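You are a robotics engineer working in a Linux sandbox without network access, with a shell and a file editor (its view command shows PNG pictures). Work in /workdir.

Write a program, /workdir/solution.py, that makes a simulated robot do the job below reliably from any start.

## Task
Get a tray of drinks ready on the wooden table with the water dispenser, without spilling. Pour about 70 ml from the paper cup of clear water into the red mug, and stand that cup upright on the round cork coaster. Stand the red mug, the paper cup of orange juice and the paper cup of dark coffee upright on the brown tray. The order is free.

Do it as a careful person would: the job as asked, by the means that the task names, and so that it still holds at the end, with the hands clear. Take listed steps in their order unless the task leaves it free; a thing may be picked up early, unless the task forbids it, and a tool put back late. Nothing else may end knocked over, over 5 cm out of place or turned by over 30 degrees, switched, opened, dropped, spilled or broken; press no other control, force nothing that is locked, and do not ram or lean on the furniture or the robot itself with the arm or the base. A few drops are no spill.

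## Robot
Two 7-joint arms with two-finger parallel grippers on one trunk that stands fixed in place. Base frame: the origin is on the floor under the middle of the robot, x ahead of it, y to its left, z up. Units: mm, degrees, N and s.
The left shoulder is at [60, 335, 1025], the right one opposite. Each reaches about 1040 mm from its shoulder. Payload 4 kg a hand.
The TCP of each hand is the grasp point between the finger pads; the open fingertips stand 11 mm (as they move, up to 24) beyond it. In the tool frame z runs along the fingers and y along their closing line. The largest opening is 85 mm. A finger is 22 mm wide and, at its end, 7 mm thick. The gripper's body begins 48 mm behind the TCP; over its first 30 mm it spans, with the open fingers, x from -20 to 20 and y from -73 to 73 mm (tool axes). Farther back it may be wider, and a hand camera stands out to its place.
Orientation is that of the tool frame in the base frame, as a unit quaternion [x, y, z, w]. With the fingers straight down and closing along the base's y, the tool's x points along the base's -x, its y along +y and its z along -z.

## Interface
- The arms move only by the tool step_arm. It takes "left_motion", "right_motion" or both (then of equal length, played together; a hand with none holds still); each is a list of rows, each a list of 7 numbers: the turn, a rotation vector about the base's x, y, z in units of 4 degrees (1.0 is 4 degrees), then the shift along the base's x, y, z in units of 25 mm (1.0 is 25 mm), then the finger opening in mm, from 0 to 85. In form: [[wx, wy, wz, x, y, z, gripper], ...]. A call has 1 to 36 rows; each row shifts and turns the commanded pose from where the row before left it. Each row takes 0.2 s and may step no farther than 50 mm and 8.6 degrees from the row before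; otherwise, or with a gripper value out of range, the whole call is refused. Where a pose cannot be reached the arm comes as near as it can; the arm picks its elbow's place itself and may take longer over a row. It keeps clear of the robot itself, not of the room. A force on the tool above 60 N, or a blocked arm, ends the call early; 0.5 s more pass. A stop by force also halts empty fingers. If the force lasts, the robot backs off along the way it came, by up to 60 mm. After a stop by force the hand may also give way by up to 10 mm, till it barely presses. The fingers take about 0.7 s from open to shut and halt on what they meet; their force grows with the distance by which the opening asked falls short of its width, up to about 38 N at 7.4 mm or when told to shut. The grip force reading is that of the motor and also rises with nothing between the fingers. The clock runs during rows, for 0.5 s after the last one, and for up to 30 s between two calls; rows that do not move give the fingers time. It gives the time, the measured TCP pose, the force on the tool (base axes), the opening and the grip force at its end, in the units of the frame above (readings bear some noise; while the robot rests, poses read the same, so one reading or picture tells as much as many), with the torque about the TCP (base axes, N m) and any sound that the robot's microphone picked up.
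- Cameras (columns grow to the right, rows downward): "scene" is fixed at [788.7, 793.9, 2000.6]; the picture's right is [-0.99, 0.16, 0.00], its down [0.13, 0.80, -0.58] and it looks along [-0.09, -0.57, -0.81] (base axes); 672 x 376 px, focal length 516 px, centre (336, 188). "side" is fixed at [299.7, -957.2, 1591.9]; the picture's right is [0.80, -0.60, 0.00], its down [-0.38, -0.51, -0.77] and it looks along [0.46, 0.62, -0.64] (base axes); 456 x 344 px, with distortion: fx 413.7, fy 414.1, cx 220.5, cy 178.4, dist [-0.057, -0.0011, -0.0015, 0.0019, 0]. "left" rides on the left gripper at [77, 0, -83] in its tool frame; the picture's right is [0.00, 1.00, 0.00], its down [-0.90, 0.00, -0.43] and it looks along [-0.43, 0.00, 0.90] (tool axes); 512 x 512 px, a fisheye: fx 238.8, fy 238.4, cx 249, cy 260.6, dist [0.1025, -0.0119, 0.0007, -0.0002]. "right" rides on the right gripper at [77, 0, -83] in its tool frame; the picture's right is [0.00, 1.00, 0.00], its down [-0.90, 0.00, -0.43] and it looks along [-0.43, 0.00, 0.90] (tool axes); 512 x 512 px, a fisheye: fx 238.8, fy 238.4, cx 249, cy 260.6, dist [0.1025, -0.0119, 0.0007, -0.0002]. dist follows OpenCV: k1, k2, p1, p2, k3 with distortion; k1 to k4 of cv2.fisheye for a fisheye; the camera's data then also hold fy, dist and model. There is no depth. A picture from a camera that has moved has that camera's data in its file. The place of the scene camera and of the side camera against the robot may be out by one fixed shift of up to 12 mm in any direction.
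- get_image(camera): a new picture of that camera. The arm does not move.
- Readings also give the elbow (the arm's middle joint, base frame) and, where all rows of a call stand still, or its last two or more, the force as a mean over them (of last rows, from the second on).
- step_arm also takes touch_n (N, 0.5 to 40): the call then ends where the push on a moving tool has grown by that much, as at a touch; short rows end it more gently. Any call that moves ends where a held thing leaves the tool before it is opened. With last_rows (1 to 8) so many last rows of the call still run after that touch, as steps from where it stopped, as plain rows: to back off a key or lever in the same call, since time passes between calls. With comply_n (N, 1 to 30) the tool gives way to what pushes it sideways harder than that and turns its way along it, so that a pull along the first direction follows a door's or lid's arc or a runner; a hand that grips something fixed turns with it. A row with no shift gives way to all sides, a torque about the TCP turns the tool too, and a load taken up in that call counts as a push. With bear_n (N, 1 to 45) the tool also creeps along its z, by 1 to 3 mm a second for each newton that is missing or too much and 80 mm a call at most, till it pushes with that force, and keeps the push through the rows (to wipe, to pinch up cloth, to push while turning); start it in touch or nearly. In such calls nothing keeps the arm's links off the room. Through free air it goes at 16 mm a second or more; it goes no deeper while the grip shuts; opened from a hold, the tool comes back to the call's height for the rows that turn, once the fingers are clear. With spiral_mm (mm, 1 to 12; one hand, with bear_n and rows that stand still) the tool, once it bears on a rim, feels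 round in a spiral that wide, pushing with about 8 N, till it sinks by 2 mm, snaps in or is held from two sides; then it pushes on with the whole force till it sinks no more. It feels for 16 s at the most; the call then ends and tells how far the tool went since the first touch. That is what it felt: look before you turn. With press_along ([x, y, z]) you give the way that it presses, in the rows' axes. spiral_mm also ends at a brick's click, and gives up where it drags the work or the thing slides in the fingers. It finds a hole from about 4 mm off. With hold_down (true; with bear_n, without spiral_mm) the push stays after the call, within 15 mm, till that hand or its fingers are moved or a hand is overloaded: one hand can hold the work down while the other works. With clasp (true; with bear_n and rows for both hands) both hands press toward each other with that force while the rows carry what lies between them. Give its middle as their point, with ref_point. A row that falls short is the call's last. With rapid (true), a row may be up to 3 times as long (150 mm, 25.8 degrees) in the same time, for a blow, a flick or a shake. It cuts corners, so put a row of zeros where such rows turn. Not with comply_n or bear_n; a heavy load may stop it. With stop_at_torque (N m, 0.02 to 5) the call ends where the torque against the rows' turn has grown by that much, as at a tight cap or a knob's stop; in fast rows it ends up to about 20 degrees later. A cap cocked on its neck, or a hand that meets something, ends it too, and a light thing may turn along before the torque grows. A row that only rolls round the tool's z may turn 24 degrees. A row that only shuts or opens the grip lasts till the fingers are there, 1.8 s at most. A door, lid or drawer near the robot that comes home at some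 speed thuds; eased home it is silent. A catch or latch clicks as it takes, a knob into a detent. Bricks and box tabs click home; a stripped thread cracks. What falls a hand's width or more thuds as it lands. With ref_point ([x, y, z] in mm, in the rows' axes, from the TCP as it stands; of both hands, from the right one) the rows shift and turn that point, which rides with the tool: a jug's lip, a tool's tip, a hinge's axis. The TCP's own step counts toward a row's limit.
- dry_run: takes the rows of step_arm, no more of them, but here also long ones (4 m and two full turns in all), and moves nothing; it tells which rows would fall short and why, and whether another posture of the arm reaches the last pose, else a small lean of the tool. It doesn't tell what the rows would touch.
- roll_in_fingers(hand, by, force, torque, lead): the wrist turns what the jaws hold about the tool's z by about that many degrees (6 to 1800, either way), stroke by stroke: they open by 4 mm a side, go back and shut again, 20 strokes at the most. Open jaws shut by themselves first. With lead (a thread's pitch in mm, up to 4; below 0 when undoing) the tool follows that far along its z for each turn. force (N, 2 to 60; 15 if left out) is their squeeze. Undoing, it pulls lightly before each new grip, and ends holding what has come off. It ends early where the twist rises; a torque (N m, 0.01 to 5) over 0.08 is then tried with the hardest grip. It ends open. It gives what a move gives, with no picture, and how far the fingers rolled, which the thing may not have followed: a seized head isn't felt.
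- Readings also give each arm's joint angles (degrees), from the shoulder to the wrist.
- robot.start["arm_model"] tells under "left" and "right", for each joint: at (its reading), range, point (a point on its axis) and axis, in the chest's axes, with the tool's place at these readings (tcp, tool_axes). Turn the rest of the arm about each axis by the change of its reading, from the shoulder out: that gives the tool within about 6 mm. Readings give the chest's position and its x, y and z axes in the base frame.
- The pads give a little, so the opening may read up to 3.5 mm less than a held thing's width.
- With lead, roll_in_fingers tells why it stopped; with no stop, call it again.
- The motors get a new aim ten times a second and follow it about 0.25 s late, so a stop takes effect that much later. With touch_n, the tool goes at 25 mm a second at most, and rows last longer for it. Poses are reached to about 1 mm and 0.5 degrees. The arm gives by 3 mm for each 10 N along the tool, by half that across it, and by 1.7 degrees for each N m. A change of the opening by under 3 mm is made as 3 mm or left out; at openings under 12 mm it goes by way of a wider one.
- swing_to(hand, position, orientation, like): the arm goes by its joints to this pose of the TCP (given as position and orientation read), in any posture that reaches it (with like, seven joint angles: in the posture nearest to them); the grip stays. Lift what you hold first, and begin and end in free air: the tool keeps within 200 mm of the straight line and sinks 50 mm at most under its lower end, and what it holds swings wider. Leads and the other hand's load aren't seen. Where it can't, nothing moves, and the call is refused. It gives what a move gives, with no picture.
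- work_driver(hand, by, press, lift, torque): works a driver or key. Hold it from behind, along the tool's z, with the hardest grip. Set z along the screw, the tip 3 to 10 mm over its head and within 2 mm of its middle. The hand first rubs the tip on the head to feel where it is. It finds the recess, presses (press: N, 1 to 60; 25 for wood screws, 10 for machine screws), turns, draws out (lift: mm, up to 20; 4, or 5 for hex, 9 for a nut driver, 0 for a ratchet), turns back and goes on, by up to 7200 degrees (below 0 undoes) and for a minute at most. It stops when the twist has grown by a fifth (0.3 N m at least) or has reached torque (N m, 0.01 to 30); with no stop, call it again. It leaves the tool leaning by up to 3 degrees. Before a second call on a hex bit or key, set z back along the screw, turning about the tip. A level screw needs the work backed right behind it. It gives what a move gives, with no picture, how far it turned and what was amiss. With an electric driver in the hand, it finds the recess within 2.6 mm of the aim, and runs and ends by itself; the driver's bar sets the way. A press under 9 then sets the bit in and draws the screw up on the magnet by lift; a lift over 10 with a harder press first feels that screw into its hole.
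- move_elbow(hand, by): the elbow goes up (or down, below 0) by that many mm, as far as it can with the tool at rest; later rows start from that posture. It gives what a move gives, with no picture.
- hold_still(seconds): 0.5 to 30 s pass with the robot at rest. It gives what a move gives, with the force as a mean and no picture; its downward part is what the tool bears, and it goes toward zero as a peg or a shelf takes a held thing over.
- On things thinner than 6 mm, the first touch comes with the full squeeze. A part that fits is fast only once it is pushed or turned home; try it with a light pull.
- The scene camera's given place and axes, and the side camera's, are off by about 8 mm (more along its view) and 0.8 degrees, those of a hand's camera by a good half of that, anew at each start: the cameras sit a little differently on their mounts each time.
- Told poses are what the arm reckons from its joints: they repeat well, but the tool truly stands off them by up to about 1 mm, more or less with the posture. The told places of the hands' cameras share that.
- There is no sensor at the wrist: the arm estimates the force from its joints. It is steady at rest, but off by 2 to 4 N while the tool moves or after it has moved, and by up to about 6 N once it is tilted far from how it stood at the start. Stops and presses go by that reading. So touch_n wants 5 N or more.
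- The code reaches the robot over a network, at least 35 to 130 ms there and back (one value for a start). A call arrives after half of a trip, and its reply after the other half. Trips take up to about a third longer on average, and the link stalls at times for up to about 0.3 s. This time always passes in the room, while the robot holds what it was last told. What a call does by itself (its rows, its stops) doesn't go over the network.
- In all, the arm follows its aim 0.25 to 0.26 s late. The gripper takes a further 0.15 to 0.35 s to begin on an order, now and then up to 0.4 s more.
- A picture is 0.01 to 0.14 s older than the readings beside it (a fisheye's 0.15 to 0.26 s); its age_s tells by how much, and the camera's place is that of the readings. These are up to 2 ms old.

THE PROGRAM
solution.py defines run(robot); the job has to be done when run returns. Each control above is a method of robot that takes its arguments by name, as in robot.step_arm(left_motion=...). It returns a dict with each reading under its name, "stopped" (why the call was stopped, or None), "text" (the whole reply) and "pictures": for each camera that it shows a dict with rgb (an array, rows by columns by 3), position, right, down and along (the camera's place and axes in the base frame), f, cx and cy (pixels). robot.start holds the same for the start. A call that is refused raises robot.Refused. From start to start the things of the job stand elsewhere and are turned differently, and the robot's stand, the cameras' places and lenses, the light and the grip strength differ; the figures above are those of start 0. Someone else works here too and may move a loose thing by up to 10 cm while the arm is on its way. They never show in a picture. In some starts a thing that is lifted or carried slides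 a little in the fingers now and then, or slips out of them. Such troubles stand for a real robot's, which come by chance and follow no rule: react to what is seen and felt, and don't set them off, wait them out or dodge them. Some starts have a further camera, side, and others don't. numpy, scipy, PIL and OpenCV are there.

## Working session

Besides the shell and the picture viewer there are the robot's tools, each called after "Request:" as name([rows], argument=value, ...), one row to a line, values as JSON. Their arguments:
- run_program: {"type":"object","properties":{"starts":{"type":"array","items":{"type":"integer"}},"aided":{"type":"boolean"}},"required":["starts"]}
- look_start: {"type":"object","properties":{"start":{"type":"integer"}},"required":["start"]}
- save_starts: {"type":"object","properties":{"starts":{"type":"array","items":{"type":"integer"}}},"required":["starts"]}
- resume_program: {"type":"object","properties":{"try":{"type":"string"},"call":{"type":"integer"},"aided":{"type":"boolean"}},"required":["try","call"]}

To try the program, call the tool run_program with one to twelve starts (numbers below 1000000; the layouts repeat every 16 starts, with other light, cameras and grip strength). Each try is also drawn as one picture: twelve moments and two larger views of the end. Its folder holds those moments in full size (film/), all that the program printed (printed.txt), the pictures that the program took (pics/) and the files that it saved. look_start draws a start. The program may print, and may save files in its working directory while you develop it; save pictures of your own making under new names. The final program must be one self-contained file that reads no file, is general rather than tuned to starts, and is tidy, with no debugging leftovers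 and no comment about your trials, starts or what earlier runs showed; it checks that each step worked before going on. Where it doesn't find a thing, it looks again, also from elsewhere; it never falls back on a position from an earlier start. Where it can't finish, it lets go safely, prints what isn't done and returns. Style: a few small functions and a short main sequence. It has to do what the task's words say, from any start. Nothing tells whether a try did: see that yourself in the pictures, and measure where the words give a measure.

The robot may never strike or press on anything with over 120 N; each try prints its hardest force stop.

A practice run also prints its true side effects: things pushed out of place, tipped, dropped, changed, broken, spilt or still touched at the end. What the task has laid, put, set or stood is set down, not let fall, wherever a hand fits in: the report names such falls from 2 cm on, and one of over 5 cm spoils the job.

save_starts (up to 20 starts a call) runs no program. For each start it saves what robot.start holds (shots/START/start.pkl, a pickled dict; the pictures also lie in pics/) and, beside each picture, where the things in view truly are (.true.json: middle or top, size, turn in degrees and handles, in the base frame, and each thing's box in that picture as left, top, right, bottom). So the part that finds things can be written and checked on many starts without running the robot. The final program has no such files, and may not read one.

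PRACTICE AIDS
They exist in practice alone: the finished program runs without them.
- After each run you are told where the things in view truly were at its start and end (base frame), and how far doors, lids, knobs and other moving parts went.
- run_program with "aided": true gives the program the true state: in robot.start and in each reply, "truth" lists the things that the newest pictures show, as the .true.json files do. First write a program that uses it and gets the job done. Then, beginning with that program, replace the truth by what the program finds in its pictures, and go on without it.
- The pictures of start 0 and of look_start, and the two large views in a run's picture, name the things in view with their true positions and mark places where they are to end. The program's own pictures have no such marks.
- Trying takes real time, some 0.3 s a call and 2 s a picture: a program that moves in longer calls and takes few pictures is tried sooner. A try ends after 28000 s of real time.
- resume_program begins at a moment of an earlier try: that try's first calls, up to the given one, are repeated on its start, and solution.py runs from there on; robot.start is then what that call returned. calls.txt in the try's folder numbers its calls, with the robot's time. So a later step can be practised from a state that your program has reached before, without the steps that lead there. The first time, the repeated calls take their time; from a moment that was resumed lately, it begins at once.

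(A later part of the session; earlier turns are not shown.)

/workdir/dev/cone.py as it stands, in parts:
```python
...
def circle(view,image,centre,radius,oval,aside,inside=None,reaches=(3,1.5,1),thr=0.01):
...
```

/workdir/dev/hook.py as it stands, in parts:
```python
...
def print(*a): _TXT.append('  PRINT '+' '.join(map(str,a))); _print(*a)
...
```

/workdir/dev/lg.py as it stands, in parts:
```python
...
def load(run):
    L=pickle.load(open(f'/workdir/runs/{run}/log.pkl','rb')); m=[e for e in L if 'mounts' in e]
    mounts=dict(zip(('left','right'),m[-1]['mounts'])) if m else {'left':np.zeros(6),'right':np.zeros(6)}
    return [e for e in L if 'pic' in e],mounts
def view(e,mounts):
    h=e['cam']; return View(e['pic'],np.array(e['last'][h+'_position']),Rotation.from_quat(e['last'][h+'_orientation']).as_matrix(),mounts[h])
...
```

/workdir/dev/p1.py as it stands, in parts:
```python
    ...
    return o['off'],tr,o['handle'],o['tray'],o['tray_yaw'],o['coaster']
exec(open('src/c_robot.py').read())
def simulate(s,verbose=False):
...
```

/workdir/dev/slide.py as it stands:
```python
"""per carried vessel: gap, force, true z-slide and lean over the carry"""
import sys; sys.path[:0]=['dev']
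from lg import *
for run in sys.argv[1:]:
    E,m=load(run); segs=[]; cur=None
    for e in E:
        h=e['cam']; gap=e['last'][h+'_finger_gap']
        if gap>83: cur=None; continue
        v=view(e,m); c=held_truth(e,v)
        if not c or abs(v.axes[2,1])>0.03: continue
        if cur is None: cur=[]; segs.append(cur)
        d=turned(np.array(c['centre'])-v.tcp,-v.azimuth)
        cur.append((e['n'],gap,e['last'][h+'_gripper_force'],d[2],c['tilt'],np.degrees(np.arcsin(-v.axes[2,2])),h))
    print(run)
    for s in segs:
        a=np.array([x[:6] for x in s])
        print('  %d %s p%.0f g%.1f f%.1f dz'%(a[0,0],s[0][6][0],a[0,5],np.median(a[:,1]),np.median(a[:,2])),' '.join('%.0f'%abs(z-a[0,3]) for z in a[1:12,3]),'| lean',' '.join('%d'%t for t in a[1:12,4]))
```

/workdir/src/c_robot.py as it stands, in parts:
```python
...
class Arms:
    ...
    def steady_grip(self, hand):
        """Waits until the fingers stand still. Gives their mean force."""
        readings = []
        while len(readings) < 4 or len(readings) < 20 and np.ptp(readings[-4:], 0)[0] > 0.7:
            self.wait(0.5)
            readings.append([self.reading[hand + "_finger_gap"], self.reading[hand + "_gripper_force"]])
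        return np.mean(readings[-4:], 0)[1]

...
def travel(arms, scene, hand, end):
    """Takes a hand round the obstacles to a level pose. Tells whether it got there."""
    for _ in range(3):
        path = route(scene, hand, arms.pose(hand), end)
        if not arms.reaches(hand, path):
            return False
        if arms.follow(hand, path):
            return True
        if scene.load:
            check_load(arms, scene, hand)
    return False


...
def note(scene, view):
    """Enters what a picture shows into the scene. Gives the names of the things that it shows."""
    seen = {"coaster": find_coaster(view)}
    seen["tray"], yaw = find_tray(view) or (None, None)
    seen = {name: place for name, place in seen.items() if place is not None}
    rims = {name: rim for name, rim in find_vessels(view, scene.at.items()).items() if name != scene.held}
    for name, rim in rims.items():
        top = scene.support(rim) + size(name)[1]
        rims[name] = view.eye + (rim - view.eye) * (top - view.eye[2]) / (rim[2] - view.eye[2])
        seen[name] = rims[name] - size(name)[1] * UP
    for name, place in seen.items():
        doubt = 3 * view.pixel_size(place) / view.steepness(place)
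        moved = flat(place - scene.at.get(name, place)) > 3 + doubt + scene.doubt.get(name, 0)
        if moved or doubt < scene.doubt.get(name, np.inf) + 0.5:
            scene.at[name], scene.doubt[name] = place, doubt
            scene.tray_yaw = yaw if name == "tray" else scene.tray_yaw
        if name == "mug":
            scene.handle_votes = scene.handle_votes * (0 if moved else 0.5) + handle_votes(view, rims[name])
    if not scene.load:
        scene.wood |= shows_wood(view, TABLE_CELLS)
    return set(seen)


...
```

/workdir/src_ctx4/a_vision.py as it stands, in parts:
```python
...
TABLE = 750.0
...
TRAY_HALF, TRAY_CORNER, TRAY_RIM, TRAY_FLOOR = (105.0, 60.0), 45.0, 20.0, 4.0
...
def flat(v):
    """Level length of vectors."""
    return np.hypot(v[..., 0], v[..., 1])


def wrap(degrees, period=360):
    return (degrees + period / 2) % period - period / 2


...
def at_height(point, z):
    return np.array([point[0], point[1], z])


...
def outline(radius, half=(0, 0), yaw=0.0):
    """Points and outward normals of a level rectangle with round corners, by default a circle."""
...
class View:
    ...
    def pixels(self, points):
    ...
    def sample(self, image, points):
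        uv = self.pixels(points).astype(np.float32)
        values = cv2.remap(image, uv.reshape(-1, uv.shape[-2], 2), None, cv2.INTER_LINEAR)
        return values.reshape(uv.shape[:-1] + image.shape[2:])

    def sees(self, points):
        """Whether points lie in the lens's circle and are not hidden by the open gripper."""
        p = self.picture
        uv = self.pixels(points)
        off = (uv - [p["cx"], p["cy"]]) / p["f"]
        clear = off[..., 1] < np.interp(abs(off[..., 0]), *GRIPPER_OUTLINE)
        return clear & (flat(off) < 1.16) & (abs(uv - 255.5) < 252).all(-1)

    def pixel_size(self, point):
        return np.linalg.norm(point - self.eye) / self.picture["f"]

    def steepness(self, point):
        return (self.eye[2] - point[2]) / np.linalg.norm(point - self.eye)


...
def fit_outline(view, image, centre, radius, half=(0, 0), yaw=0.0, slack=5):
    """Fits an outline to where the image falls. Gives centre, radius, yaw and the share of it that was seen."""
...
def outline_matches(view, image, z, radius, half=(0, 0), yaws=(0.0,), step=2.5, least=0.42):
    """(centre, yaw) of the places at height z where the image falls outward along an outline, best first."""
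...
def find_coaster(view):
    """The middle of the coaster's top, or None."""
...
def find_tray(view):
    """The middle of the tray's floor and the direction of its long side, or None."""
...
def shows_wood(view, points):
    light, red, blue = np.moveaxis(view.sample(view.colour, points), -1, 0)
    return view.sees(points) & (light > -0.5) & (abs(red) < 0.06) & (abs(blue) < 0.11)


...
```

```bash
cd /workdir; python3 dev/cl.py 025_start9 | cut -c1-330; python3 dev/cl.py 025_start6 | cut -c1-400;  python3 dev/slide.py 025_start9 | cut -c1-150
```

```text
24 JOB right water p40 az30 [648.9 143.8 756. ] c0 | 52 LEVEL 28.8 poured 0.0 | 65 TIP True [ 0. -65. 32.8 58.7] | 69 LEVEL 43.8 poured 40.4 | 76 TIP True [ 0. -65. 38. 62.2] | 80 LEVEL 47.5 poured 49.7 | 87 TIP True [ 0. -65. 38. 68.4] | 91 LEVEL 55.3 poured 68.4 | 
117 JOB right juice p40 az50 [ 753.2 -572.5 754. ] c0 | 
166 JOB right coffee p30 az30 [ 648.9 -545. 754. ] c3 | 202 stop 4 (right) LEFT | 
219 JOB right mug p40 az40 [700. 0. 750.] c634 | 
262 JOB right mug p40 az30 [ 700. -100. 750.] c733 | 
305 JOB right mug p40 az20 [700. 0. 750.] c833 | 
348 JOB right mug p40 az30 [ 700. -100. 750.] c933 | 
391 JOB right mug p40 az20 [700. 0. 750.] c1033 | 
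434 JOB right mug p40 az30 [ 700. -100. 750.] c1133 | 
477 JOB right mug p40 az20 [700. 0. 750.] c1233 | 
520 JOB right mug p40 az30 [ 700. -100. 750.] c1333 | 
563 JOB right mug p40 az20 [700. 0. 750.] c1433 | 582 PRINT Setback: the mug does not come along | 
592 JOB right mug p40 az30 [700. 0. 750.] c1533 | 
635 JOB right mug p40 az30 [ 700. -100. 750.] c1633 | 
678 JOB right mug p40 az30 [700. 0. 750.] c1733 | 
721 JOB right mug p40 az30 [ 700. -100. 750.] c1833 | 
764 JOB right mug p40 az30 [700. 0. 750.] c1934 | 
807 JOB right mug p40 az30 [ 700. -100. 750.] c2033 | 
850 JOB right mug p40 az30 [700. 0. 750.] c2133 | 
893 JOB right mug p40 az30 [ 700. -100. 750.] c2233 | 
936 JOB right mug p40 az30 [700. 0. 750.] c2333 | 
979 JOB right mug p40 az30 [ 700. -100. 750.] c2433 | 
1022 JOB left mug p40 az-30 [650. -50. 750.] c2533 | 
1067 JOB left mug p40 az-30 [ 700. -100. 750.] c2633 | 
1112 JOB left mug p40 az-30 [650. -50. 750.] c2733 | 
1157 JOB left mug p40 az-30 [ 700. -100. 750.] c2833 | 
1202 JOB left mug p40 az-30 [650. -50. 750.] c2933 | 
1247 JOB left mug p40 az-30 [ 700. -100. 750.] c3033 | 1267 PRINT Setback: the mug does not come along | 
1277 JOB left mug p40 az-20 [ 700. -100. 750.] c3134 | 
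1322 JOB left mug p40 az-40 [650. -50. 750.] c3233 | 1366 PRINT Poured 68 ml of 70 ml. | 1366 PRINT Not done: the mug does not stand ready on the tray.

24 JOB right juice p30 az20 [ 741.9 -441.6 754. ] c6 | 45 PRINT Setback: the juice does not come along | 
56 JOB right juice p30 az30 [ 741.9 -441.6 754. ] c4 | 
105 JOB left coffee p20 az-10 [ 638. -478.9 754. ] c50 | 
162 JOB right juice p60 az-20 [ 663.3 -585.9 754. ] c26 | 
210 JOB left mug p30 az-30 [ 700. -150. 750.] c344 | 
262 JOB left water p40 az-10 [659.3 -24.8 756. ] c0 | 289 LEVEL 31.6 poured 0.0 | 302 TIP True [-80. -65. 35.2 61.5] | 306 LEVEL 47.6 poured 42.1 | 313 TIP True [-80. -65. 38. 65.4] | 317 LEVEL 54.1 poured 57.8 | 324 TIP True [-80. -65. 38. 69.7] | 328 LEVEL 58.2 poured 67.1 | 
353 JOB right mug p50 az20 [ 741. -441.4 754. ] c6 | 503 PRINT Poured 67 ml of 70 ml.
025_start9
  42 r p40 g54.8 f1.6 dz 0 0 0 0 1 1 1 1 1 2 2 | lean 0 0 0 0 2 4 4 4 4 4 4
  135 r p40 g61.2 f1.5 dz 0 1 1 6 6 6 | lean 3 4 5 8 9 9
  184 r p30 g60.8 f1.7 dz 0 1 2 6 5 5 | lean 1 1 1 4 4 4
  235 r p40 g78.5 f27.6 dz 0 1 0 3 4 | lean 0 0 0 2 2
  278 r p40 g77.5 f27.7 dz 1 0 1 0 0 | lean 1 0 0 0 0
  321 r p40 g77.2 f27.9 dz 0 1 1 0 1 | lean 1 0 1 0 0
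  364 r p40 g77.2 f27.9 dz 0 1 1 1 0 | lean 0 0 0 0 0
  407 r p40 g77.2 f27.8 dz 0 0 0 1 0 | lean 0 0 0 0 0
  450 r p40 g77.2 f27.9 dz 0 4 5 4 4 | lean 0 2 2 2 1
  493 r p40 g77.2 f28.1 dz 1 0 1 1 1 | lean 1 0 1 0 0
  536 r p40 g77.2 f27.7 dz 0 0 1 1 0 | lean 0 0 0 0 0
  579 r p40 g77.3 f27.6 dz 18 | lean 0
  608 r p40 g79.2 f27.9 dz 0 0 1 0 0 | lean 0 0 0 0 0
  651 r p40 g79.2 f27.9 dz 1 0 1 0 0 | lean 0 0 0 0 0
  694 r p40 g78.5 f27.9 dz 0 0 1 0 1 | lean 0 0 0 0 0
  737 r p40 g77.2 f27.9 dz 0 2 3 2 2 | lean 1 1 2 1 1
  780 r p40 g78.5 f27.6 dz 0 2 2 2 2 | lean 0 2 2 2 1
  823 r p40 g78.5 f27.7 dz 1 0 0 0 0 | lean 1 0 0 0 0
  866 r p40 g79.2 f27.6 dz 0 1 0 1 0 | lean 0 0 0 1 0
  909 r p40 g79.2 f27.9 dz 1 0 0 2 2 | lean 0 0 0 1 1
  952 r p40 g78.0 f27.5 dz 0 0 0 1 1 | lean 0 1 0 0 0
  995 r p40 g78.0 f27.9 dz 1 0 1 1 1 | lean 0 0 1 1 0
  1039 l p40 g78.0 f27.9 dz 1 0 1 1 1 | lean 0 0 0 0 0
  1084 l p40 g78.0 f27.9 dz 1 1 0 1 0 | lean 0 0 0 0 1
  1129 l p40 g78.0 f27.8 dz 0 1 1 1 1 | lean 1 1 0 1 0
  1174 l p40 g78.0 f27.7 dz 0 0 0 0 1 | lean 1 0 1 1 0
  1219 l p40 g78.0 f27.7 dz 0 0 0 1 1 | lean 0 0 0 0 0
  1264 l p40 g77.8 f27.9 dz 13 | lean 0
  1294 l p40 g79.2 f27.8 dz 0 1 0 0 0 | lean 0 1 0 0 1
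  1339 l p40 g77.2 f27.8 dz 1 1 0 5 5 | lean 0 0 1 1 1
```

```bash
cd /workdir; python3 dev/cl.py 025_start9 183 232 | cut -c1-3800; echo; python3 dev/cl.py 025_start9 576 591 | cut -c1-1200; python3 - <<'E'
import sys; sys.path[:0]=['dev']
from lg import *
E,m=load('025_start9')
for e in E:
    if 100<e['n']<240 and e.get('truth'):
        print(e['n'],[np.round(t['centre'][:2]).astype(int).tolist() for t in e['truth'] if t.get('centre') and 'cup' in str(t.get('name',t.get('kind',''))) and t['centre'][1]<-300],end='; ')
E
```

```text
h 60.8/2.8 | inhand coffee [ 0.6 -0.9 20.8] 0.92 | 185 t297.4 carry[843,148,824] g60.8/1.6 | h 60.8/2.0 | inhand coffee [ 1.3 -0.5 20.6] 0.92 | 188 t301.1 carry[842,149,934] g60.8/1.9 | h 60.8/1.7 | inhand coffee [ 2.1 -1. 18.9] 0.92 | 192 t306.4 travel[598,-252,990] g60.8/1.7 | h 60.8/1.9 | note juice[ 746.9 -573.8 754. ] tray[ 708.1 -572.4 754. ] handle 60 | 196 t310.9 travel[695,-483,940] g60.8/1.8 | h 60.8/1.6 | inhand coffee [ 3.2 -0.1 13.1] 0.93 | 199 t314.6 lower[695,-484,835] g60.8/1.7 | h 60.8/1.2 | inhand coffee [ 3.5 0. 13.4] 0.93 | 202 t317.6 lower[696,-484,820] g60.8/1.9 | STOP 4 (right hand) LEFT | h 60.8/1.6,60.8/2.2,60.8/1.9,60.8/2.4,60.8/1.6 | inhand coffee [ 3.1 -0.3 13.6] 0.93 | 209 t324.4 grip[696,-484,820] g85.2/0.1 | 210 t326.4 release[643,-464,876] g85.2/0.0 | note coffee[ 693.9 -483.5 754. ] juice[ 746.9 -573.8 754. ] handle 60 | 213 t329.5 release[642,-465,945] g85.2/0.1 | note coffee[ 693.9 -483.5 754. ] juice[ 746.9 -573.8 754. ] handle 60 | 217 t335.9 travel[252,-862,1095] g85.2/0.0 | 218 t337.2 swing[251,-861,1095] g85.2/0.1 | JOB right mug p40 az40 [700. 0. 750.] c634 | 220 t344.7 approach[551,-113,949] g85.2/0.1 | note coaster[648.9 140.6 756. ] mug[594. -78.5 750. ] water[652.9 139.2 756. ] handle 60 | 223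 t348.0 approach[551,-114,880] g85.2/0.0 | note coaster[648.9 140.6 756. ] mug[594.5 -78.6 750. ] handle 60 | 226 t351.7 approach[595,-79,824] g85.2/0.1 | inhand mug [-1. 0.4 22.6] 1.01 | 229 t354.5 grip[594,-78,824] g78.5/27.2

h 77.2/27.9,77.2/28.2,77.2/27.8 | inhand mug [-0.8 -0.5 21.7] 1.01 | 580 t810.6 carry[700,-99,841] g77.5/6.1 | h 77.5/27.5 | inhand mug [-2.8 -0.8 4.6] 1.01 | PRINT Setback: the mug does not come along | 583 t813.2 grip[700,-100,838] g85.2/0.0 | 584 t815.2 shift_to[700,-100,936] g85.2/0.0 | 586 t817.5 travel[605,-134,990] g85.2/0.2 | note coaster[648.9 140.6 756. ] mug[699.5 -99.7 750. ] water[652.9 139.2 756. ] handle 44 | 590 t825.7 travel[252,-862,1095] g85.2/0.0 | 591 t826.6 swing[251,-861,1095] g85.2/0.1
102 []; 105 []; 109 []; 112 []; 121 []; 124 []; 127 []; 135 []; 138 []; 141 []; 145 []; 149 [[754, -573], [945, -885], [945, -885], [945, -885], [945, -885], [945, -885]]; 152 [[753, -573], [945, -885], [945, -885], [945, -885], [945, -885], [945, -885]]; 155 [[753, -574], [945, -885], [945, -885], [945, -885], [945, -885], [945, -885]]; 159 [[747, -572], [945, -885], [945, -885], [945, -885], [945, -885]]; 162 [[747, -572], [945, -885], [945, -885], [945, -885], [945, -885], [945, -885]]; 170 [[747, -572]]; 173 [[747, -572]]; 176 [[747, -572]]; 184 [[747, -572]]; 187 [[747, -572]]; 190 [[747, -572]]; 194 [[747, -572]]; 198 [[747, -572], [696, -482]]; 201 [[747, -572], [696, -483]]; 208 [[747, -572], [697, -483]]; 212 [[747, -572], [695, -482]]; 215 [[747, -572], [695, -482]]; 222 [[747, -572], [695, -482]]; 225 [[747, -572], [695, -482]]; 228 [[747, -572], [695, -482]]; 235 [[747, -572], [695, -482]]; 238 [[747, -572], [695, -482]]; 
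```

```bash
cd /workdir; cat dev/lg.py; python3 - <<'E'
import sys; sys.path[:0]=['dev']
from lg import *
E,m=load('025_start9')
e=[e for e in E if e['n']==194][0]; v=view(e,m)
im=np.ascontiguousarray(v.picture['rgb'].copy()); im=cv2.resize(im,None,fx=2,fy=2)
r=find_tray(v); print(r)
for c,y,col in ((r[0],r[1],(255,0,0)),(np.array([678,-522,0]),-57,(0,255,0))):
    for p in v.pixels(at_height(c,770)+outline(45,TRAY_HALF,y)[0]): cv2.circle(im,tuple((2*p).astype(int)),2,col,-1)
brown = cv2.GaussianBlur(2 * np.minimum(v.colour[..., 1], 0.12) + np.clip(v.colour[..., 2], -0.2, 0.2), (0, 0), 1)
for s,y in outline_matches(v, brown, TABLE + TRAY_RIM, TRAY_CORNER, TRAY_HALF, np.arange(0, 180, 6), 5, 0.25)[:3]: print(s,y,fit_outline(v, brown, s, TRAY_CORNER, TRAY_HALF, y, 10))
b=cv2.resize(np.clip(128+brown*250,0,255).astype(np.uint8),None,fx=2,fy=2)
cv2.imwrite('dev/v.png',cv2.resize(np.hstack([im[...,::-1],np.dstack([b]*3)]),None,fx=0.7,fy=0.7))
E
```

```text
import sys,pickle,glob; sys.path[:0]=['dev','src']
import numpy as np
exec(open('/workdir/src/a_vision.py').read()+open('/workdir/src/b_plan.py').read())
np.set_printoptions(precision=1,suppress=True,linewidth=250)
def load(run):
    L=pickle.load(open(f'/workdir/runs/{run}/log.pkl','rb')); m=[e for e in L if 'mounts' in e]
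    mounts=dict(zip(('left','right'),m[-1]['mounts'])) if m else {'left':np.zeros(6),'right':np.zeros(6)}
    return [e for e in L if 'pic' in e],mounts
def view(e,mounts):
    h=e['cam']; return View(e['pic'],np.array(e['last'][h+'_position']),Rotation.from_quat(e['last'][h+'_orientation']).as_matrix(),mounts[h])
def montage(es,cols=5,size=380,crop=None,out='/workdir/dev/v.png'):
    ims=[]
    for e in es:
        im=(255*(e['pic']['rgb'][:,:,::-1]/255)**.8*1.15).clip(0,255).astype(np.uint8)
        if crop: im=im[crop[1]:crop[3],crop[0]:crop[2]]
        im=cv2.resize(im,(size,size*im.shape[0]//im.shape[1]),interpolation=cv2.INTER_AREA if size<im.shape[1] else cv2.INTER_CUBIC); im=cv2.copyMakeBorder(im,0,max(0,(size if not crop else 0)-im.shape[0]),0,0,0)
        cv2.putText(im,'%s %d %s'%(e.get('run',''),e['n'],[s for s in e['stack'] if s[:4]!='view'][0]),(3,14),0,.5,(0,255,255)); ims.append(im)
    ims+=[ims[0]*0]*(-len(ims)%cols)
    cv2.imwrite(out,np.vstack([np.hstack(ims[j:j+cols]) for j in range(0,len(ims),cols)]))
def held_truth(e,v):
    c=[t for t in (e['truth'] or []) if 'centre' in t and t.get('size',[0])[-1] in (80.0,95.0) and np.linalg.norm(np.array(t['centre'])-v.tcp)<70]
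    return min(c,key=lambda t:np.linalg.norm(np.array(t['centre'])-v.tcp)) if c else None
if __name__=='__main__':
    E,m=load(sys.argv[1]); ns=list(map(int,sys.argv[2:])); montage([e for e in E if e['n'] in ns])
(array([ 708.1, -572.4,  754. ]), np.float64(122.15633034002822))
[ 706.7 -569.4  770. ] 120 (array([ 708.1, -572.4,  770. ]), np.float64(44.845273868043094), np.float64(122.15633034002822), np.float64(0.5416666666666666))
[ 671.7 -519.4  770. ] 126 (array([ 675.4, -520.7,  770. ]), np.float64(45.16933865958739), np.float64(122.47112533193996), np.float64(0.5555555555555556))
```

View /workdir/dev/v.png

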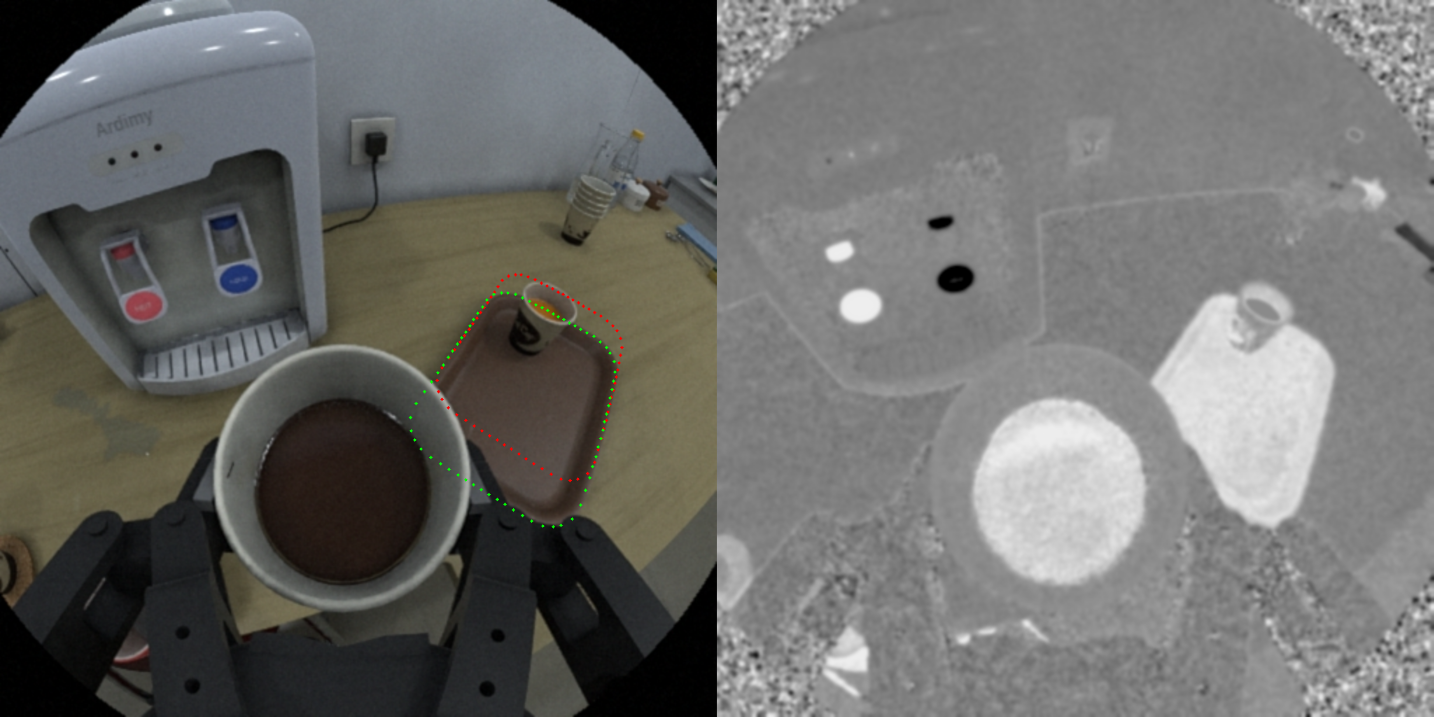

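```bash
cd /workdir; cat > dev/tr.py <<'E'
"""tray / coaster finder against truth over logged runs"""
import sys,glob; sys.path[:0]=['dev']
from lg import *
import os
def tray_truth(E):
    last=None; out=[]
    for e in E:
        t=[t for t in (e['truth'] or []) if t.get('name')=='tray' or 'tray'==t.get('kind')]
        last=t[0] if t else last; out.append(last)
    return out
if __name__=='__main__':
    E,m=load('025_start6')
    print([ {k:v for k,v in t.items() if k!='box'} for t in E[3]['truth'] if 'tray' in str(t) or 'coaster' in str(t)][:4])
E
python3 dev/tr.py; grep -n "tray\[" runs/025_start6/log.txt | grep -o "tray\[[^]]*\]" | uniq -c; python3 dev/cl.py 025_start6 84 104 | cut -c1-1500
```

```text
[{'name': 'coaster', 'top': [660.0, -25.0, 756.0], 'size': [80.0, 80.0], 'yaw': 90.0}, {'name': 'tray', 'top': [669.0, -496.0, 754.0], 'size': [240.0, 150.0], 'yaw': 61.0}]
      1 tray[ 669.8 -496.   754. ]
      1 tray[ 669.1 -494.7  754. ]
      1 tray[ 670.6 -495.7  754. ]
      1 tray[ 669.5 -496.3  754. ]
      1 tray[ 609.7 -514.1  754. ]
      7 tray[ 669.9 -495.9  754. ]
note tray[ 669.5 -496.3 754. ] handle 72 | 86 t157.1 travel[741,-442,938] g60.4/2.2 | h 60.4/1.7 | inhand juice [ 2.1 -0.4 18.8] 0.91 | 89 t160.8 lower[741,-441,830] g60.4/2.3 | h 60.4/2.2 | inhand juice [ 1.7 -0.4 19. ] 0.91 | 92 t163.7 lower[740,-442,814] g60.4/1.6 | h 60.4/1.5 | inhand juice [ 1.6 -0.3 19.5] 0.91 | 95 t166.6 grip[740,-442,814] g85.1/0.0 | 96 t168.6 release[685,-432,870] g85.1/0.1 | note juice[ 741.2 -442.5 754. ] handle 72 | 99 t171.8 release[686,-431,939] g85.1/0.0 | note juice[ 741.2 -442.5 754. ] handle 72 | 103 t178.5 travel[252,-862,1095] g85.1/0.1 | 104 t180.3 swing[252,-862,1094] g85.1/0.1
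```

```bash
cd /workdir; cat > dev/tr.py <<'E'
"""tray finder against truth over logged runs"""
import sys,glob,os; sys.path[:0]=['dev']
from lg import *
def collect(pats):
    out=[]
    for d in sorted(sum((glob.glob('runs/%s*/log.pkl'%p) for p in pats),[])):
        run=d.split('/')[1]; E,m=load(run); T={}; seen=set()
        for e in E:
            for t in e['truth'] or []:
                if t['name'] in('tray','coaster') and 'top' in t: T[t['name']]=t
            st=' '.join(e['stack'])
            if 'check_load' in st or 'lift:' in st or 'tip:' in st or len(T)<2: continue
            key=(e['cam'],*np.round(np.array(e['last'][e['cam']+'_position'])/15).astype(int),e['last'][e['cam']+'_finger_gap']<83, e['n']//400)
            if key in seen: continue
            seen.add(key); e=dict(e,run=run,m=m,tray=T['tray'],coaster=T['coaster']); out.append(e)
    return out
if __name__=='__main__':
    if not os.path.exists('dev/notes.pkl') or len(sys.argv)>1: pickle.dump(collect(sys.argv[1:]),open('dev/notes.pkl','wb'))
    E=pickle.load(open('dev/notes.pkl','rb')); err=[]; bad=[]; miss=[]
    for e in E:
        v=view(e,e['m']); t=e['tray']; c=np.array(t['top'])
        vis=v.sees(at_height(c,770)+outline(45,TRAY_HALF,t['yaw'])[0]).mean()
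        if flat(c-v.eye)>900: continue
        r=find_tray(v); held=e['last'][e['cam']+'_finger_gap']<83
        if r is None:
            if vis>0.8 and v.steepness(c)>0.55: miss.append('%s:%d%s'%(e['run'][1:].replace('_start','_'),e['n'],'H'*held))
            continue
        d=flat(r[0]-c); err.append((d,abs(wrap(r[1]-t['yaw'],180)),held))
        if d>7: bad.append('%s:%d%s=%d'%(e['run'][1:].replace('_start','_'),e['n'],'H'*held,d))
    err=np.array(err); print(len(E),'found',len(err),'held',err[:,2].sum(),'median',np.median(err[:,:2],0),'\nbad',*bad,'\nmiss',*miss)
E
time python3 dev/tr.py 017 018 025
```

```text
658 found 158 held 48.0 median [1.6 0.2] 
bad 17_0:307=8 25_6:140H=62 25_9:194H=58 
miss 17_0:276 17_0:279 17_0:324 17_0:330 17_1:287H 17_1:388H 17_1:392H 17_1:410 17_1:413 17_1:427 17_3:237 17_3:240 17_4:252 17_4:255 18_1:256H 18_1:317 18_1:320 18_2:127H 18_2:148 18_2:315 18_2:318 18_2:360 18_2:363 18_2:373 18_2:377 18_2:385 18_2:393 18_2:397 18_2:401 18_5:207H 18_5:316 18_5:319 18_6:921 18_6:938 18_8:202 18_8:250 18_8:253 25_12:111H 25_12:397 25_12:400 25_12:409 25_12:414 25_12:420 25_12:428 25_12:436 25_12:442 25_12:452 25_6:136H 25_6:165 25_6:203 25_6:206 25_6:393 25_6:396 25_6:405 25_6:410 25_6:416 25_6:421 25_6:424 25_6:432 25_6:438 25_6:448 25_6:452 25_6:456 25_6:464 25_6:472 25_6:480 25_6:484 25_6:488 25_6:492 25_6:496 25_6:500 25_7:294 25_7:297 25_7:325 25_7:333 25_7:339 25_7:342 25_9:7
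real	1m43.988s
user	1m40.341s
sys	0m2.858s
```

```bash
cd /workdir; cat > /tmp/t.py <<'E'
import sys; sys.path[:0]=['dev']
from lg import *
E=pickle.load(open('dev/notes.pkl','rb'))
pick=['17_0:276','17_1:287','18_2:127','18_2:363','25_12:111','25_6:140','25_6:405','25_6:424','25_7:333','25_9:7','18_8:202','25_12:420']
ims=[]; np.set_printoptions(precision=2)
for e in E:
    k='%s:%d'%(e['run'][1:].replace('_start','_'),e['n'])
    if k not in pick: continue
    v=view(e,e['m']); t=e['tray']; c=at_height(t['top'],770)
    light,red,blue=np.moveaxis(v.colour,-1,0)
    im=(255*(e['pic']['rgb'][:,:,::-1]/255)**.7).astype(np.uint8)
    tray=(0.04<red)&(red<0.25)&(blue>0.08); wood=(light > -0.5) & (abs(red) < 0.06) & (abs(blue) < 0.11)
    im[tray]=im[tray]//2+np.uint8([0,0,120]); im[wood]=im[wood]//2+np.uint8([0,100,0])
    uv=v.pixels(c).astype(int); x,y=np.clip(uv-130,0,252); im=cv2.resize(im[y:y+260,x:x+260],(330,330)); cv2.putText(im,k,(3,14),0,.5,(0,255,255)); ims.append(im)
    ring=c+outline(35,TRAY_HALF,t['yaw'])[0]; col=v.sample(v.colour,ring)[v.sees(ring)]
    brown = cv2.GaussianBlur(2 * np.minimum(v.colour[..., 1], 0.12) + np.clip(v.colour[..., 2], -0.2, 0.2), (0, 0), 1)
    f=fit_outline(v,brown,c,45,TRAY_HALF,t['yaw'],10)
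    print(k,np.median(col,0),'fit d%.1f r%.1f share %.2f'%(flat(f[0]-c),f[1],f[3]),'cands',[int(flat(s-c)) for s,y in outline_matches(v, brown, 770, 45, TRAY_HALF, np.arange(0, 180, 6), 5, 0.25)[:5]])
cv2.imwrite('dev/v.png',np.vstack([np.hstack(ims[j:j+4]) for j in range(0,12,4)]))
E
python3 /tmp/t.py
```

```text
17_0:276 [-0.69  0.18  0.08] fit d0.7 r44.8 share 0.68 cands [3, 102, 58, 61]
17_1:287 [-0.65  0.14  0.12] fit d1.5 r44.8 share 0.74 cands [2, 94]
18_2:127 [-0.63  0.16  0.1 ] fit d1.7 r45.3 share 0.97 cands [3, 61, 65]
18_2:363 [-0.69  0.14  0.12] fit d1.9 r44.8 share 0.86 cands [5, 59, 65, 96, 464]
18_8:202 [-0.77  0.19  0.07] fit d1.9 r45.8 share 0.71 cands [3, 61, 85]
25_12:111 [-0.5   0.12  0.1 ] fit d0.7 r44.1 share 0.78 cands [3, 65, 61, 126]
25_12:420 [-0.77  0.18  0.09] fit d1.0 r45.0 share 0.82 cands [4, 61, 65, 156]
25_6:140 [-0.52  0.13  0.11] fit d1.1 r44.5 share 0.47 cands [62, 2, 160]
25_6:405 [-0.68  0.16  0.09] fit d0.7 r46.0 share 0.92 cands [3, 609, 649, 590, 675]
25_6:424 [-0.67  0.16  0.09] fit d0.7 r46.0 share 0.92 cands [1, 596, 663, 575, 641]
25_7:333 [-0.71  0.17  0.1 ] fit d0.7 r45.1 share 0.83 cands [1, 566, 636, 633, 569]
25_9:7 [-0.39  0.11  0.13] fit d2.2 r44.8 share 0.83 cands [699, 565, 640, 485, 770]
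```

View /workdir/dev/v.png

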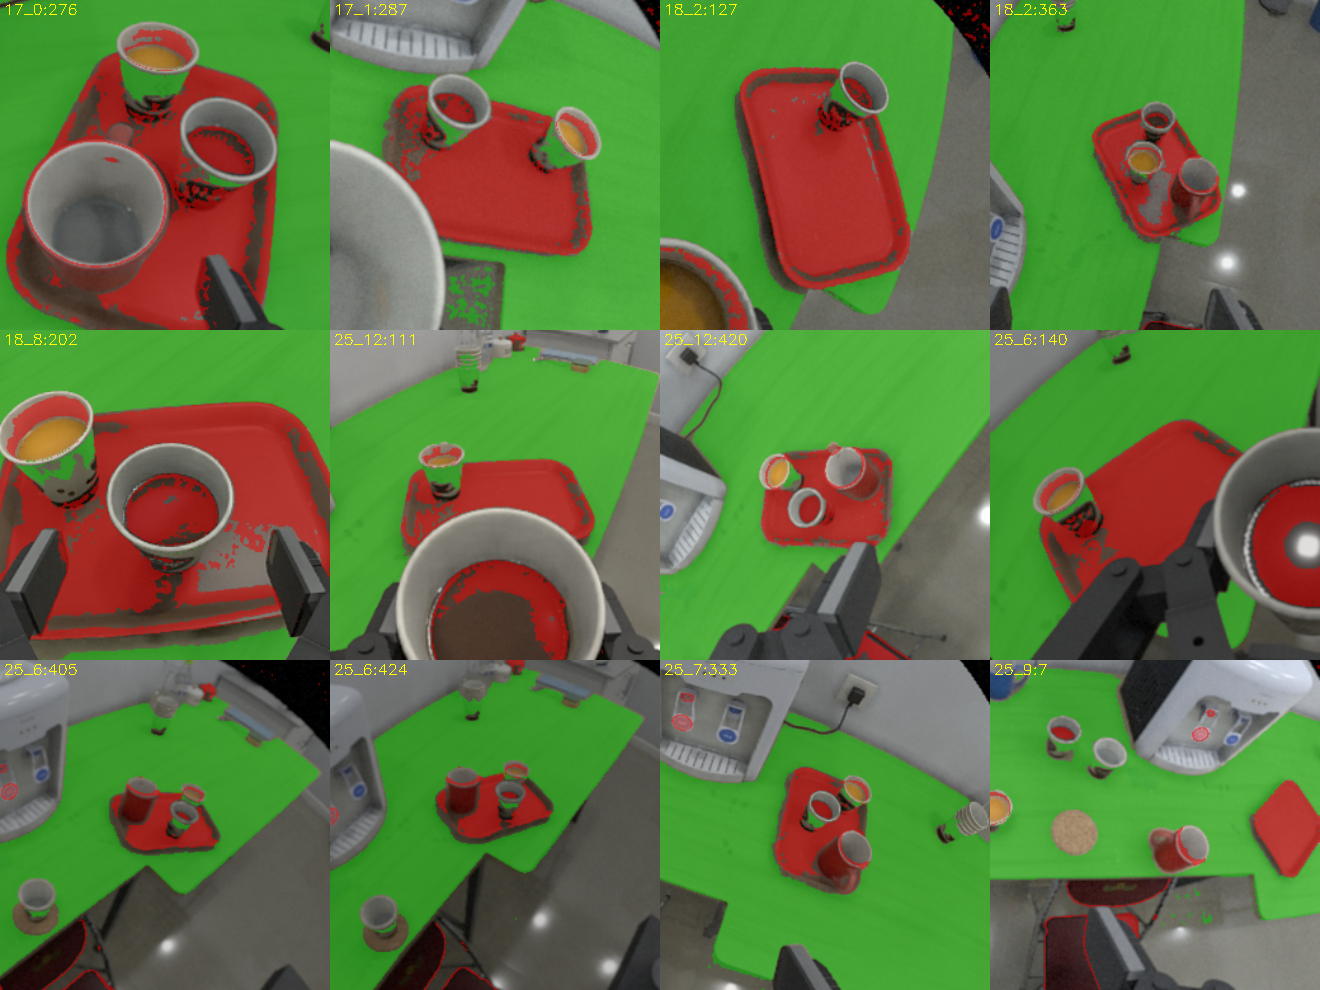

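```bash
cd /workdir; cat > dev/ed.py <<'E'
class F:
    def __init__(s,p): s.p='/workdir/src/'+p; s.s=open(s.p).read()
    def sub(s,a,b,n=1):
        assert s.s.count(a)==n,(a,s.s.count(a)); s.s=s.s.replace(a,b)
    def between(s,a,b,t):
        i=s.s.index(a); j=s.s.index(b,i); s.s=s.s[:i]+t+s.s[j:]
    def __enter__(s): return s
    def __exit__(s,e,*a):
        if e is None: open(s.p,'w').write(s.s)
E
python3 - <<'E'
import sys; sys.path[:0]=['dev']
from ed import F
with F('a_vision.py') as f:
    f.between('def shows_wood','def find_holes','')
    f.between('def find_tray','def find_taps','''def shows_wood(view, points):
    light, red, blue = np.moveaxis(view.sample(view.colour, points), -1, 0)
    return view.sees(points) & (light > -0.5) & (abs(red) < 0.06) & (abs(blue) < 0.11)


def shows_tray(view, points):
    light, red, blue = np.moveaxis(view.sample(view.colour, points), -1, 0)
    return view.sees(points) & (light < -0.15) & (0.07 < red) & (red < 0.3) & (blue > 0)


def find_tray(view):
    """The middle of the tray's floor and the direction of its long side, or None.

    Parts of it may be hidden, but an end must show, or it could lie anywhere along its sides.
    """
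    brown = cv2.GaussianBlur(2 * np.minimum(view.colour[..., 1], 0.12) + np.clip(view.colour[..., 2], -0.2, 0.2), (0, 0), 1)
    ends = abs(outline(TRAY_CORNER, TRAY_HALF)[1][:, 0]) > 0.7
    for start, yaw in outline_matches(view, brown, TABLE + TRAY_RIM, TRAY_CORNER, TRAY_HALF, np.arange(0, 180, 6), 5, 0.25):
        centre, radius, yaw, share = fit_outline(view, brown, start, TRAY_CORNER, TRAY_HALF, yaw, 10)
        inner, outer = (centre + outline(TRAY_CORNER + wider, TRAY_HALF, yaw)[0] for wider in (-10, 22))
        border = shows_tray(view, inner) & shows_wood(view, outer)
        stray = shows_wood(view, inner) | shows_tray(view, inner) & shows_tray(view, outer)
        if share > 0.45 and abs(radius - TRAY_CORNER) < 4 and min(border.mean(), border[ends].mean()) > 0.25 and stray.mean() < 0.1:
            return at_height(centre, TABLE + TRAY_FLOOR), yaw


''')
E
time python3 dev/tr.py
```

```text
658 found 283 held 60.0 median [1.4 0.2] 
bad 17_0:307=8 25_6:441=60 
miss 17_0:183 18_2:385 25_9:7
real	1m40.714s
user	1m39.738s
sys	0m1.047s
```

```bash
cd /workdir; cat > /tmp/t.py <<'E'
import sys; sys.path[:0]=['dev']
from lg import *
E=pickle.load(open('dev/notes.pkl','rb'))
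pick=sys.argv[1:]
ims=[]; np.set_printoptions(precision=2)
for e in E:
    k='%s:%d'%(e['run'][1:].replace('_start','_'),e['n'])
    if k not in pick: continue
    v=view(e,e['m']); t=e['tray']; c=at_height(t['top'],770)
    im=cv2.resize((255*(e['pic']['rgb'][:,:,::-1]/255)**.7).astype(np.uint8),(700,700))
    brown = cv2.GaussianBlur(2 * np.minimum(v.colour[..., 1], 0.12) + np.clip(v.colour[..., 2], -0.2, 0.2), (0, 0), 1)
    ends = abs(outline(TRAY_CORNER, TRAY_HALF)[1][:, 0]) > 0.7
    for start, yaw in outline_matches(v, brown, TABLE + TRAY_RIM, TRAY_CORNER, TRAY_HALF, np.arange(0, 180, 6), 5, 0.25)[:3]:
        centre, radius, yaw, share = fit_outline(v, brown, start, TRAY_CORNER, TRAY_HALF, yaw, 10)
        inner, outer = (centre + outline(TRAY_CORNER + wider, TRAY_HALF, yaw)[0] for wider in (-10, 22))
        border = shows_tray(v, inner) & shows_wood(v, outer)
        stray = shows_wood(v, inner) | shows_tray(v, inner) & shows_tray(v, outer)
        print(k,'d%.0f r%.1f'%(flat(centre-c),radius),np.array([share,border.mean(),border[ends].mean(),stray.mean()]))
    r=find_tray(v)
    if r:
        for p in v.pixels(at_height(r[0],770)+outline(45,TRAY_HALF,r[1])[0]): cv2.circle(im,tuple((700/512*p).astype(int)),2,(0,0,255),-1)
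    ims.append(im)
cv2.imwrite('dev/v.png',np.hstack(ims))
E
python3 /tmp/t.py 25_6:441 17_0:307
```

```text
17_0:307 d9 r44.7 [0.85 0.75 0.68 0.04]
17_0:307 d728 r39.1 [0.79 0.   0.   0.  ]
17_0:307 d710 r46.6 [0.6 0.  0.  0. ]
25_6:441 d10 r39.1 [0.44 0.26 0.29 0.04]
25_6:441 d60 r46.1 [0.46 0.28 0.34 0.01]
25_6:441 d929 r45.0 [0.   0.   0.   0.31]
```

View /workdir/dev/v.png

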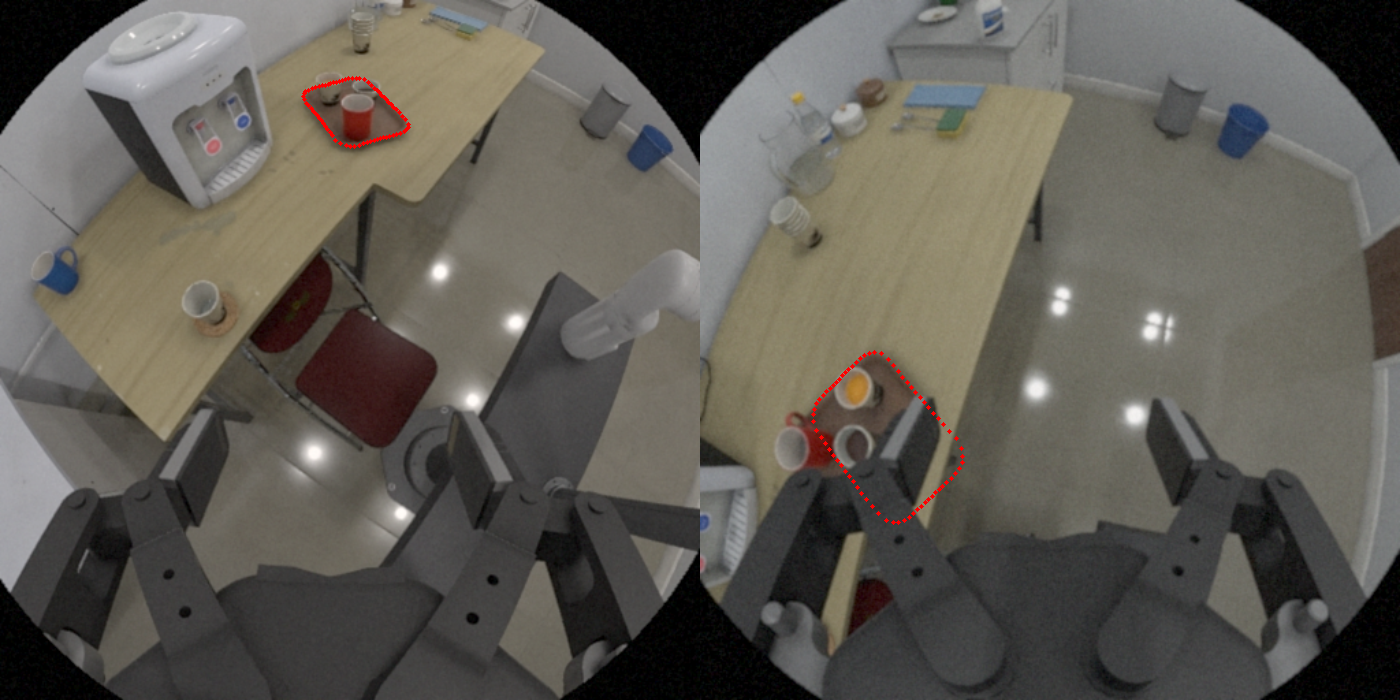

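```bash
cd /workdir; python3 - <<'E'
import sys; sys.path[:0]=['dev']
from ed import F
with F('a_vision.py') as f:
    f.sub('def find_tray(view):','def find_tray(view, known=None):')
    f.sub('''    Parts of it may be hidden, but an end must show, or it could lie anywhere along its sides.
''','''    Where much of it is hidden the fit is ambiguous, and counts only if it confirms the known place.
''')
    f.sub('''        if share > 0.45 and abs(radius - TRAY_CORNER) < 4 and min(border.mean(), border[ends].mean()) > 0.25 and stray.mean() < 0.1:
''','''        seen = min(share - 0.2, border.mean(), border[ends].mean())
        enough = 0.25 if known is not None and flat(centre - known) < 10 else 0.45
        if seen > enough and abs(radius - TRAY_CORNER) < 4 and stray.mean() < 0.1:
''')
with F('c_robot.py') as f:
    f.sub('find_tray(view) or','find_tray(view, scene.at.get("tray")) or')
E
cat > dev/tr2.py <<'E'
"""all finders against truth over dev/notes.pkl"""
import sys; sys.path[:0]=['dev']
from lg import *
E=pickle.load(open('dev/notes.pkl','rb')); out={k:[] for k in('traybad','traymiss','cobad','comiss','vbad')}; n=Counter()
for e in E:
    v=view(e,e['m']); t=e['tray']; c=np.array(t['top']); held=e['last'][e['cam']+'_finger_gap']<83
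    k='%s:%d%s'%(e['run'][1:].replace('_start','_'),e['n'],'H'*held)
    if flat(c-v.eye)<900:
        vis=v.sees(at_height(c,770)+outline(45,TRAY_HALF,t['yaw'])[0]).mean(); r=find_tray(v)
        if r is None:
            if vis>0.8 and v.steepness(c)>0.55: out['traymiss'].append(k)
        else:
            n['tray']+=1; n['trayH']+=held
            if flat(r[0]-c)>7: out['traybad'].append(k+'=%d'%flat(r[0]-c))
    c=np.array(e['coaster']['top']); r=find_coaster(v)
    if r is None:
        if v.sees(c+outline(50)[0]).mean()>0.9 and v.steepness(c)>0.55: out['comiss'].append(k)
    else:
        n['co']+=1
        if flat(r-c)>7: out['cobad'].append(k+'=%d'%flat(r-c))
print(n)
for k in out: print(k,*out[k])
E
time python3 dev/tr2.py
```

```text
Counter({'co': 230, 'tray': 201, 'trayH': 47})
traybad 17_0:307=8
traymiss 17_0:183 17_0:276 17_1:413 18_1:317 18_1:320 18_2:148 18_2:315 18_2:318 18_2:373 18_2:377 18_2:385 18_2:393 18_5:319 18_6:907H 18_6:921 18_8:250 25_12:397 25_6:393 25_6:488 25_7:294 25_7:297 25_9:7
cobad 18_2:69H=10 18_2:96=292 18_2:145=665 18_7:514=814 18_8:31=315 18_8:253=14 25_6:206=11 25_6:480=7 25_7:201=836
comiss 17_1:209H 17_1:301 17_1:304 17_1:311 17_4:114H 18_1:238H 18_1:270 18_1:273 18_2:264 18_2:267 18_2:354 18_5:221 18_5:224 18_5:231 18_5:234 18_5:237 18_8:132H 18_8:154 18_8:157 25_7:56H
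vbad
real	2m7.445s
user	2m5.798s
sys	0m2.376s
```

```bash
cd /workdir; cat > /tmp/t.py <<'E'
import sys; sys.path[:0]=['dev']
from lg import *
E=pickle.load(open('dev/notes.pkl','rb'))
pick=sys.argv[1:]
ims=[]; np.set_printoptions(precision=2)
for e in E:
    k='%s:%d'%(e['run'][1:].replace('_start','_'),e['n'])
    if k not in pick: continue
    v=view(e,e['m']); c=np.array(e['coaster']['top'])
    im=(255*(e['pic']['rgb'][:,:,::-1]/255)**.7).astype(np.uint8); r=find_coaster(v); c=c if r is None else r
    for p in v.pixels(c+outline(50)[0])[::2]: cv2.circle(im,tuple(p.astype(int)),1,(0,0,255) if r is not None else (0,255,0),-1)
    x,y=np.clip(v.pixels(c).astype(int)-110,0,292); im=cv2.resize(im[y:y+220,x:x+220],(300,300)); cv2.putText(im,k,(3,14),0,.5,(0,255,255)); ims.append(im)
    cork = cv2.GaussianBlur(2 * np.minimum(v.colour[..., 1], 0.15), (0, 0), 1); f=fit_outline(v,cork,c,50)
    print(k,'r%.1f share %.2f'%(f[1],f[3]),'steep %.2f px %.1f'%(v.steepness(c),v.pixel_size(c)),np.median(v.sample(v.colour,c+outline(44)[0]),0),'wood %.2f'%shows_wood(v,c+outline(62)[0]).mean())
ims+=[ims[0]*0]*(-len(ims)%4)
cv2.imwrite('dev/v.png',np.vstack([np.hstack(ims[j:j+4]) for j in range(0,len(ims),4)]))
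E
python3 /tmp/t.py 18_2:69 18_2:96 18_2:145 18_7:514 18_8:31 18_8:253 25_6:206 25_7:201 17_1:209 17_1:311 17_4:114 25_7:56
```

```text
17_1:209 r50.5 share 0.42 steep 0.91 px 1.6 [0.02 0.1  0.04] wood 0.39
17_1:311 r50.2 share 0.38 steep 0.97 px 1.2 [-0.1  -0.06  0.21] wood 0.47
17_4:114 r50.0 share 0.00 steep 0.79 px 1.9 [ 0.01 -0.08  0.23] wood 0.22
18_2:69 r51.2 share 1.00 steep 0.51 px 2.9 [-0.09  0.15 -0.06] wood 1.00
18_2:96 r49.3 share 1.00 steep 0.98 px 1.0 [-0.08  0.16  0.07] wood 0.83
18_2:145 r49.8 share 1.00 steep 0.98 px 1.0 [-0.24  0.15  0.06] wood 0.00
18_7:514 r48.0 share 0.69 steep 0.48 px 2.6 [-1.22  0.14  0.07] wood 0.47
18_8:31 r49.5 share 1.00 steep 0.90 px 1.1 [-0.18  0.13  0.08] wood 0.93
18_8:253 r49.1 share 0.53 steep 0.46 px 2.8 [-0.43  0.14 -0.05] wood 0.40
25_6:206 r49.8 share 0.67 steep 0.47 px 2.7 [-0.05  0.15 -0.06] wood 0.58
25_7:56 r50.0 share 0.00 steep 0.78 px 1.8 [ 0.15 -0.09  0.24] wood 0.31
25_7:201 r46.9 share 0.58 steep 0.47 px 2.6 [-1.1   0.14  0.05] wood 0.42
```

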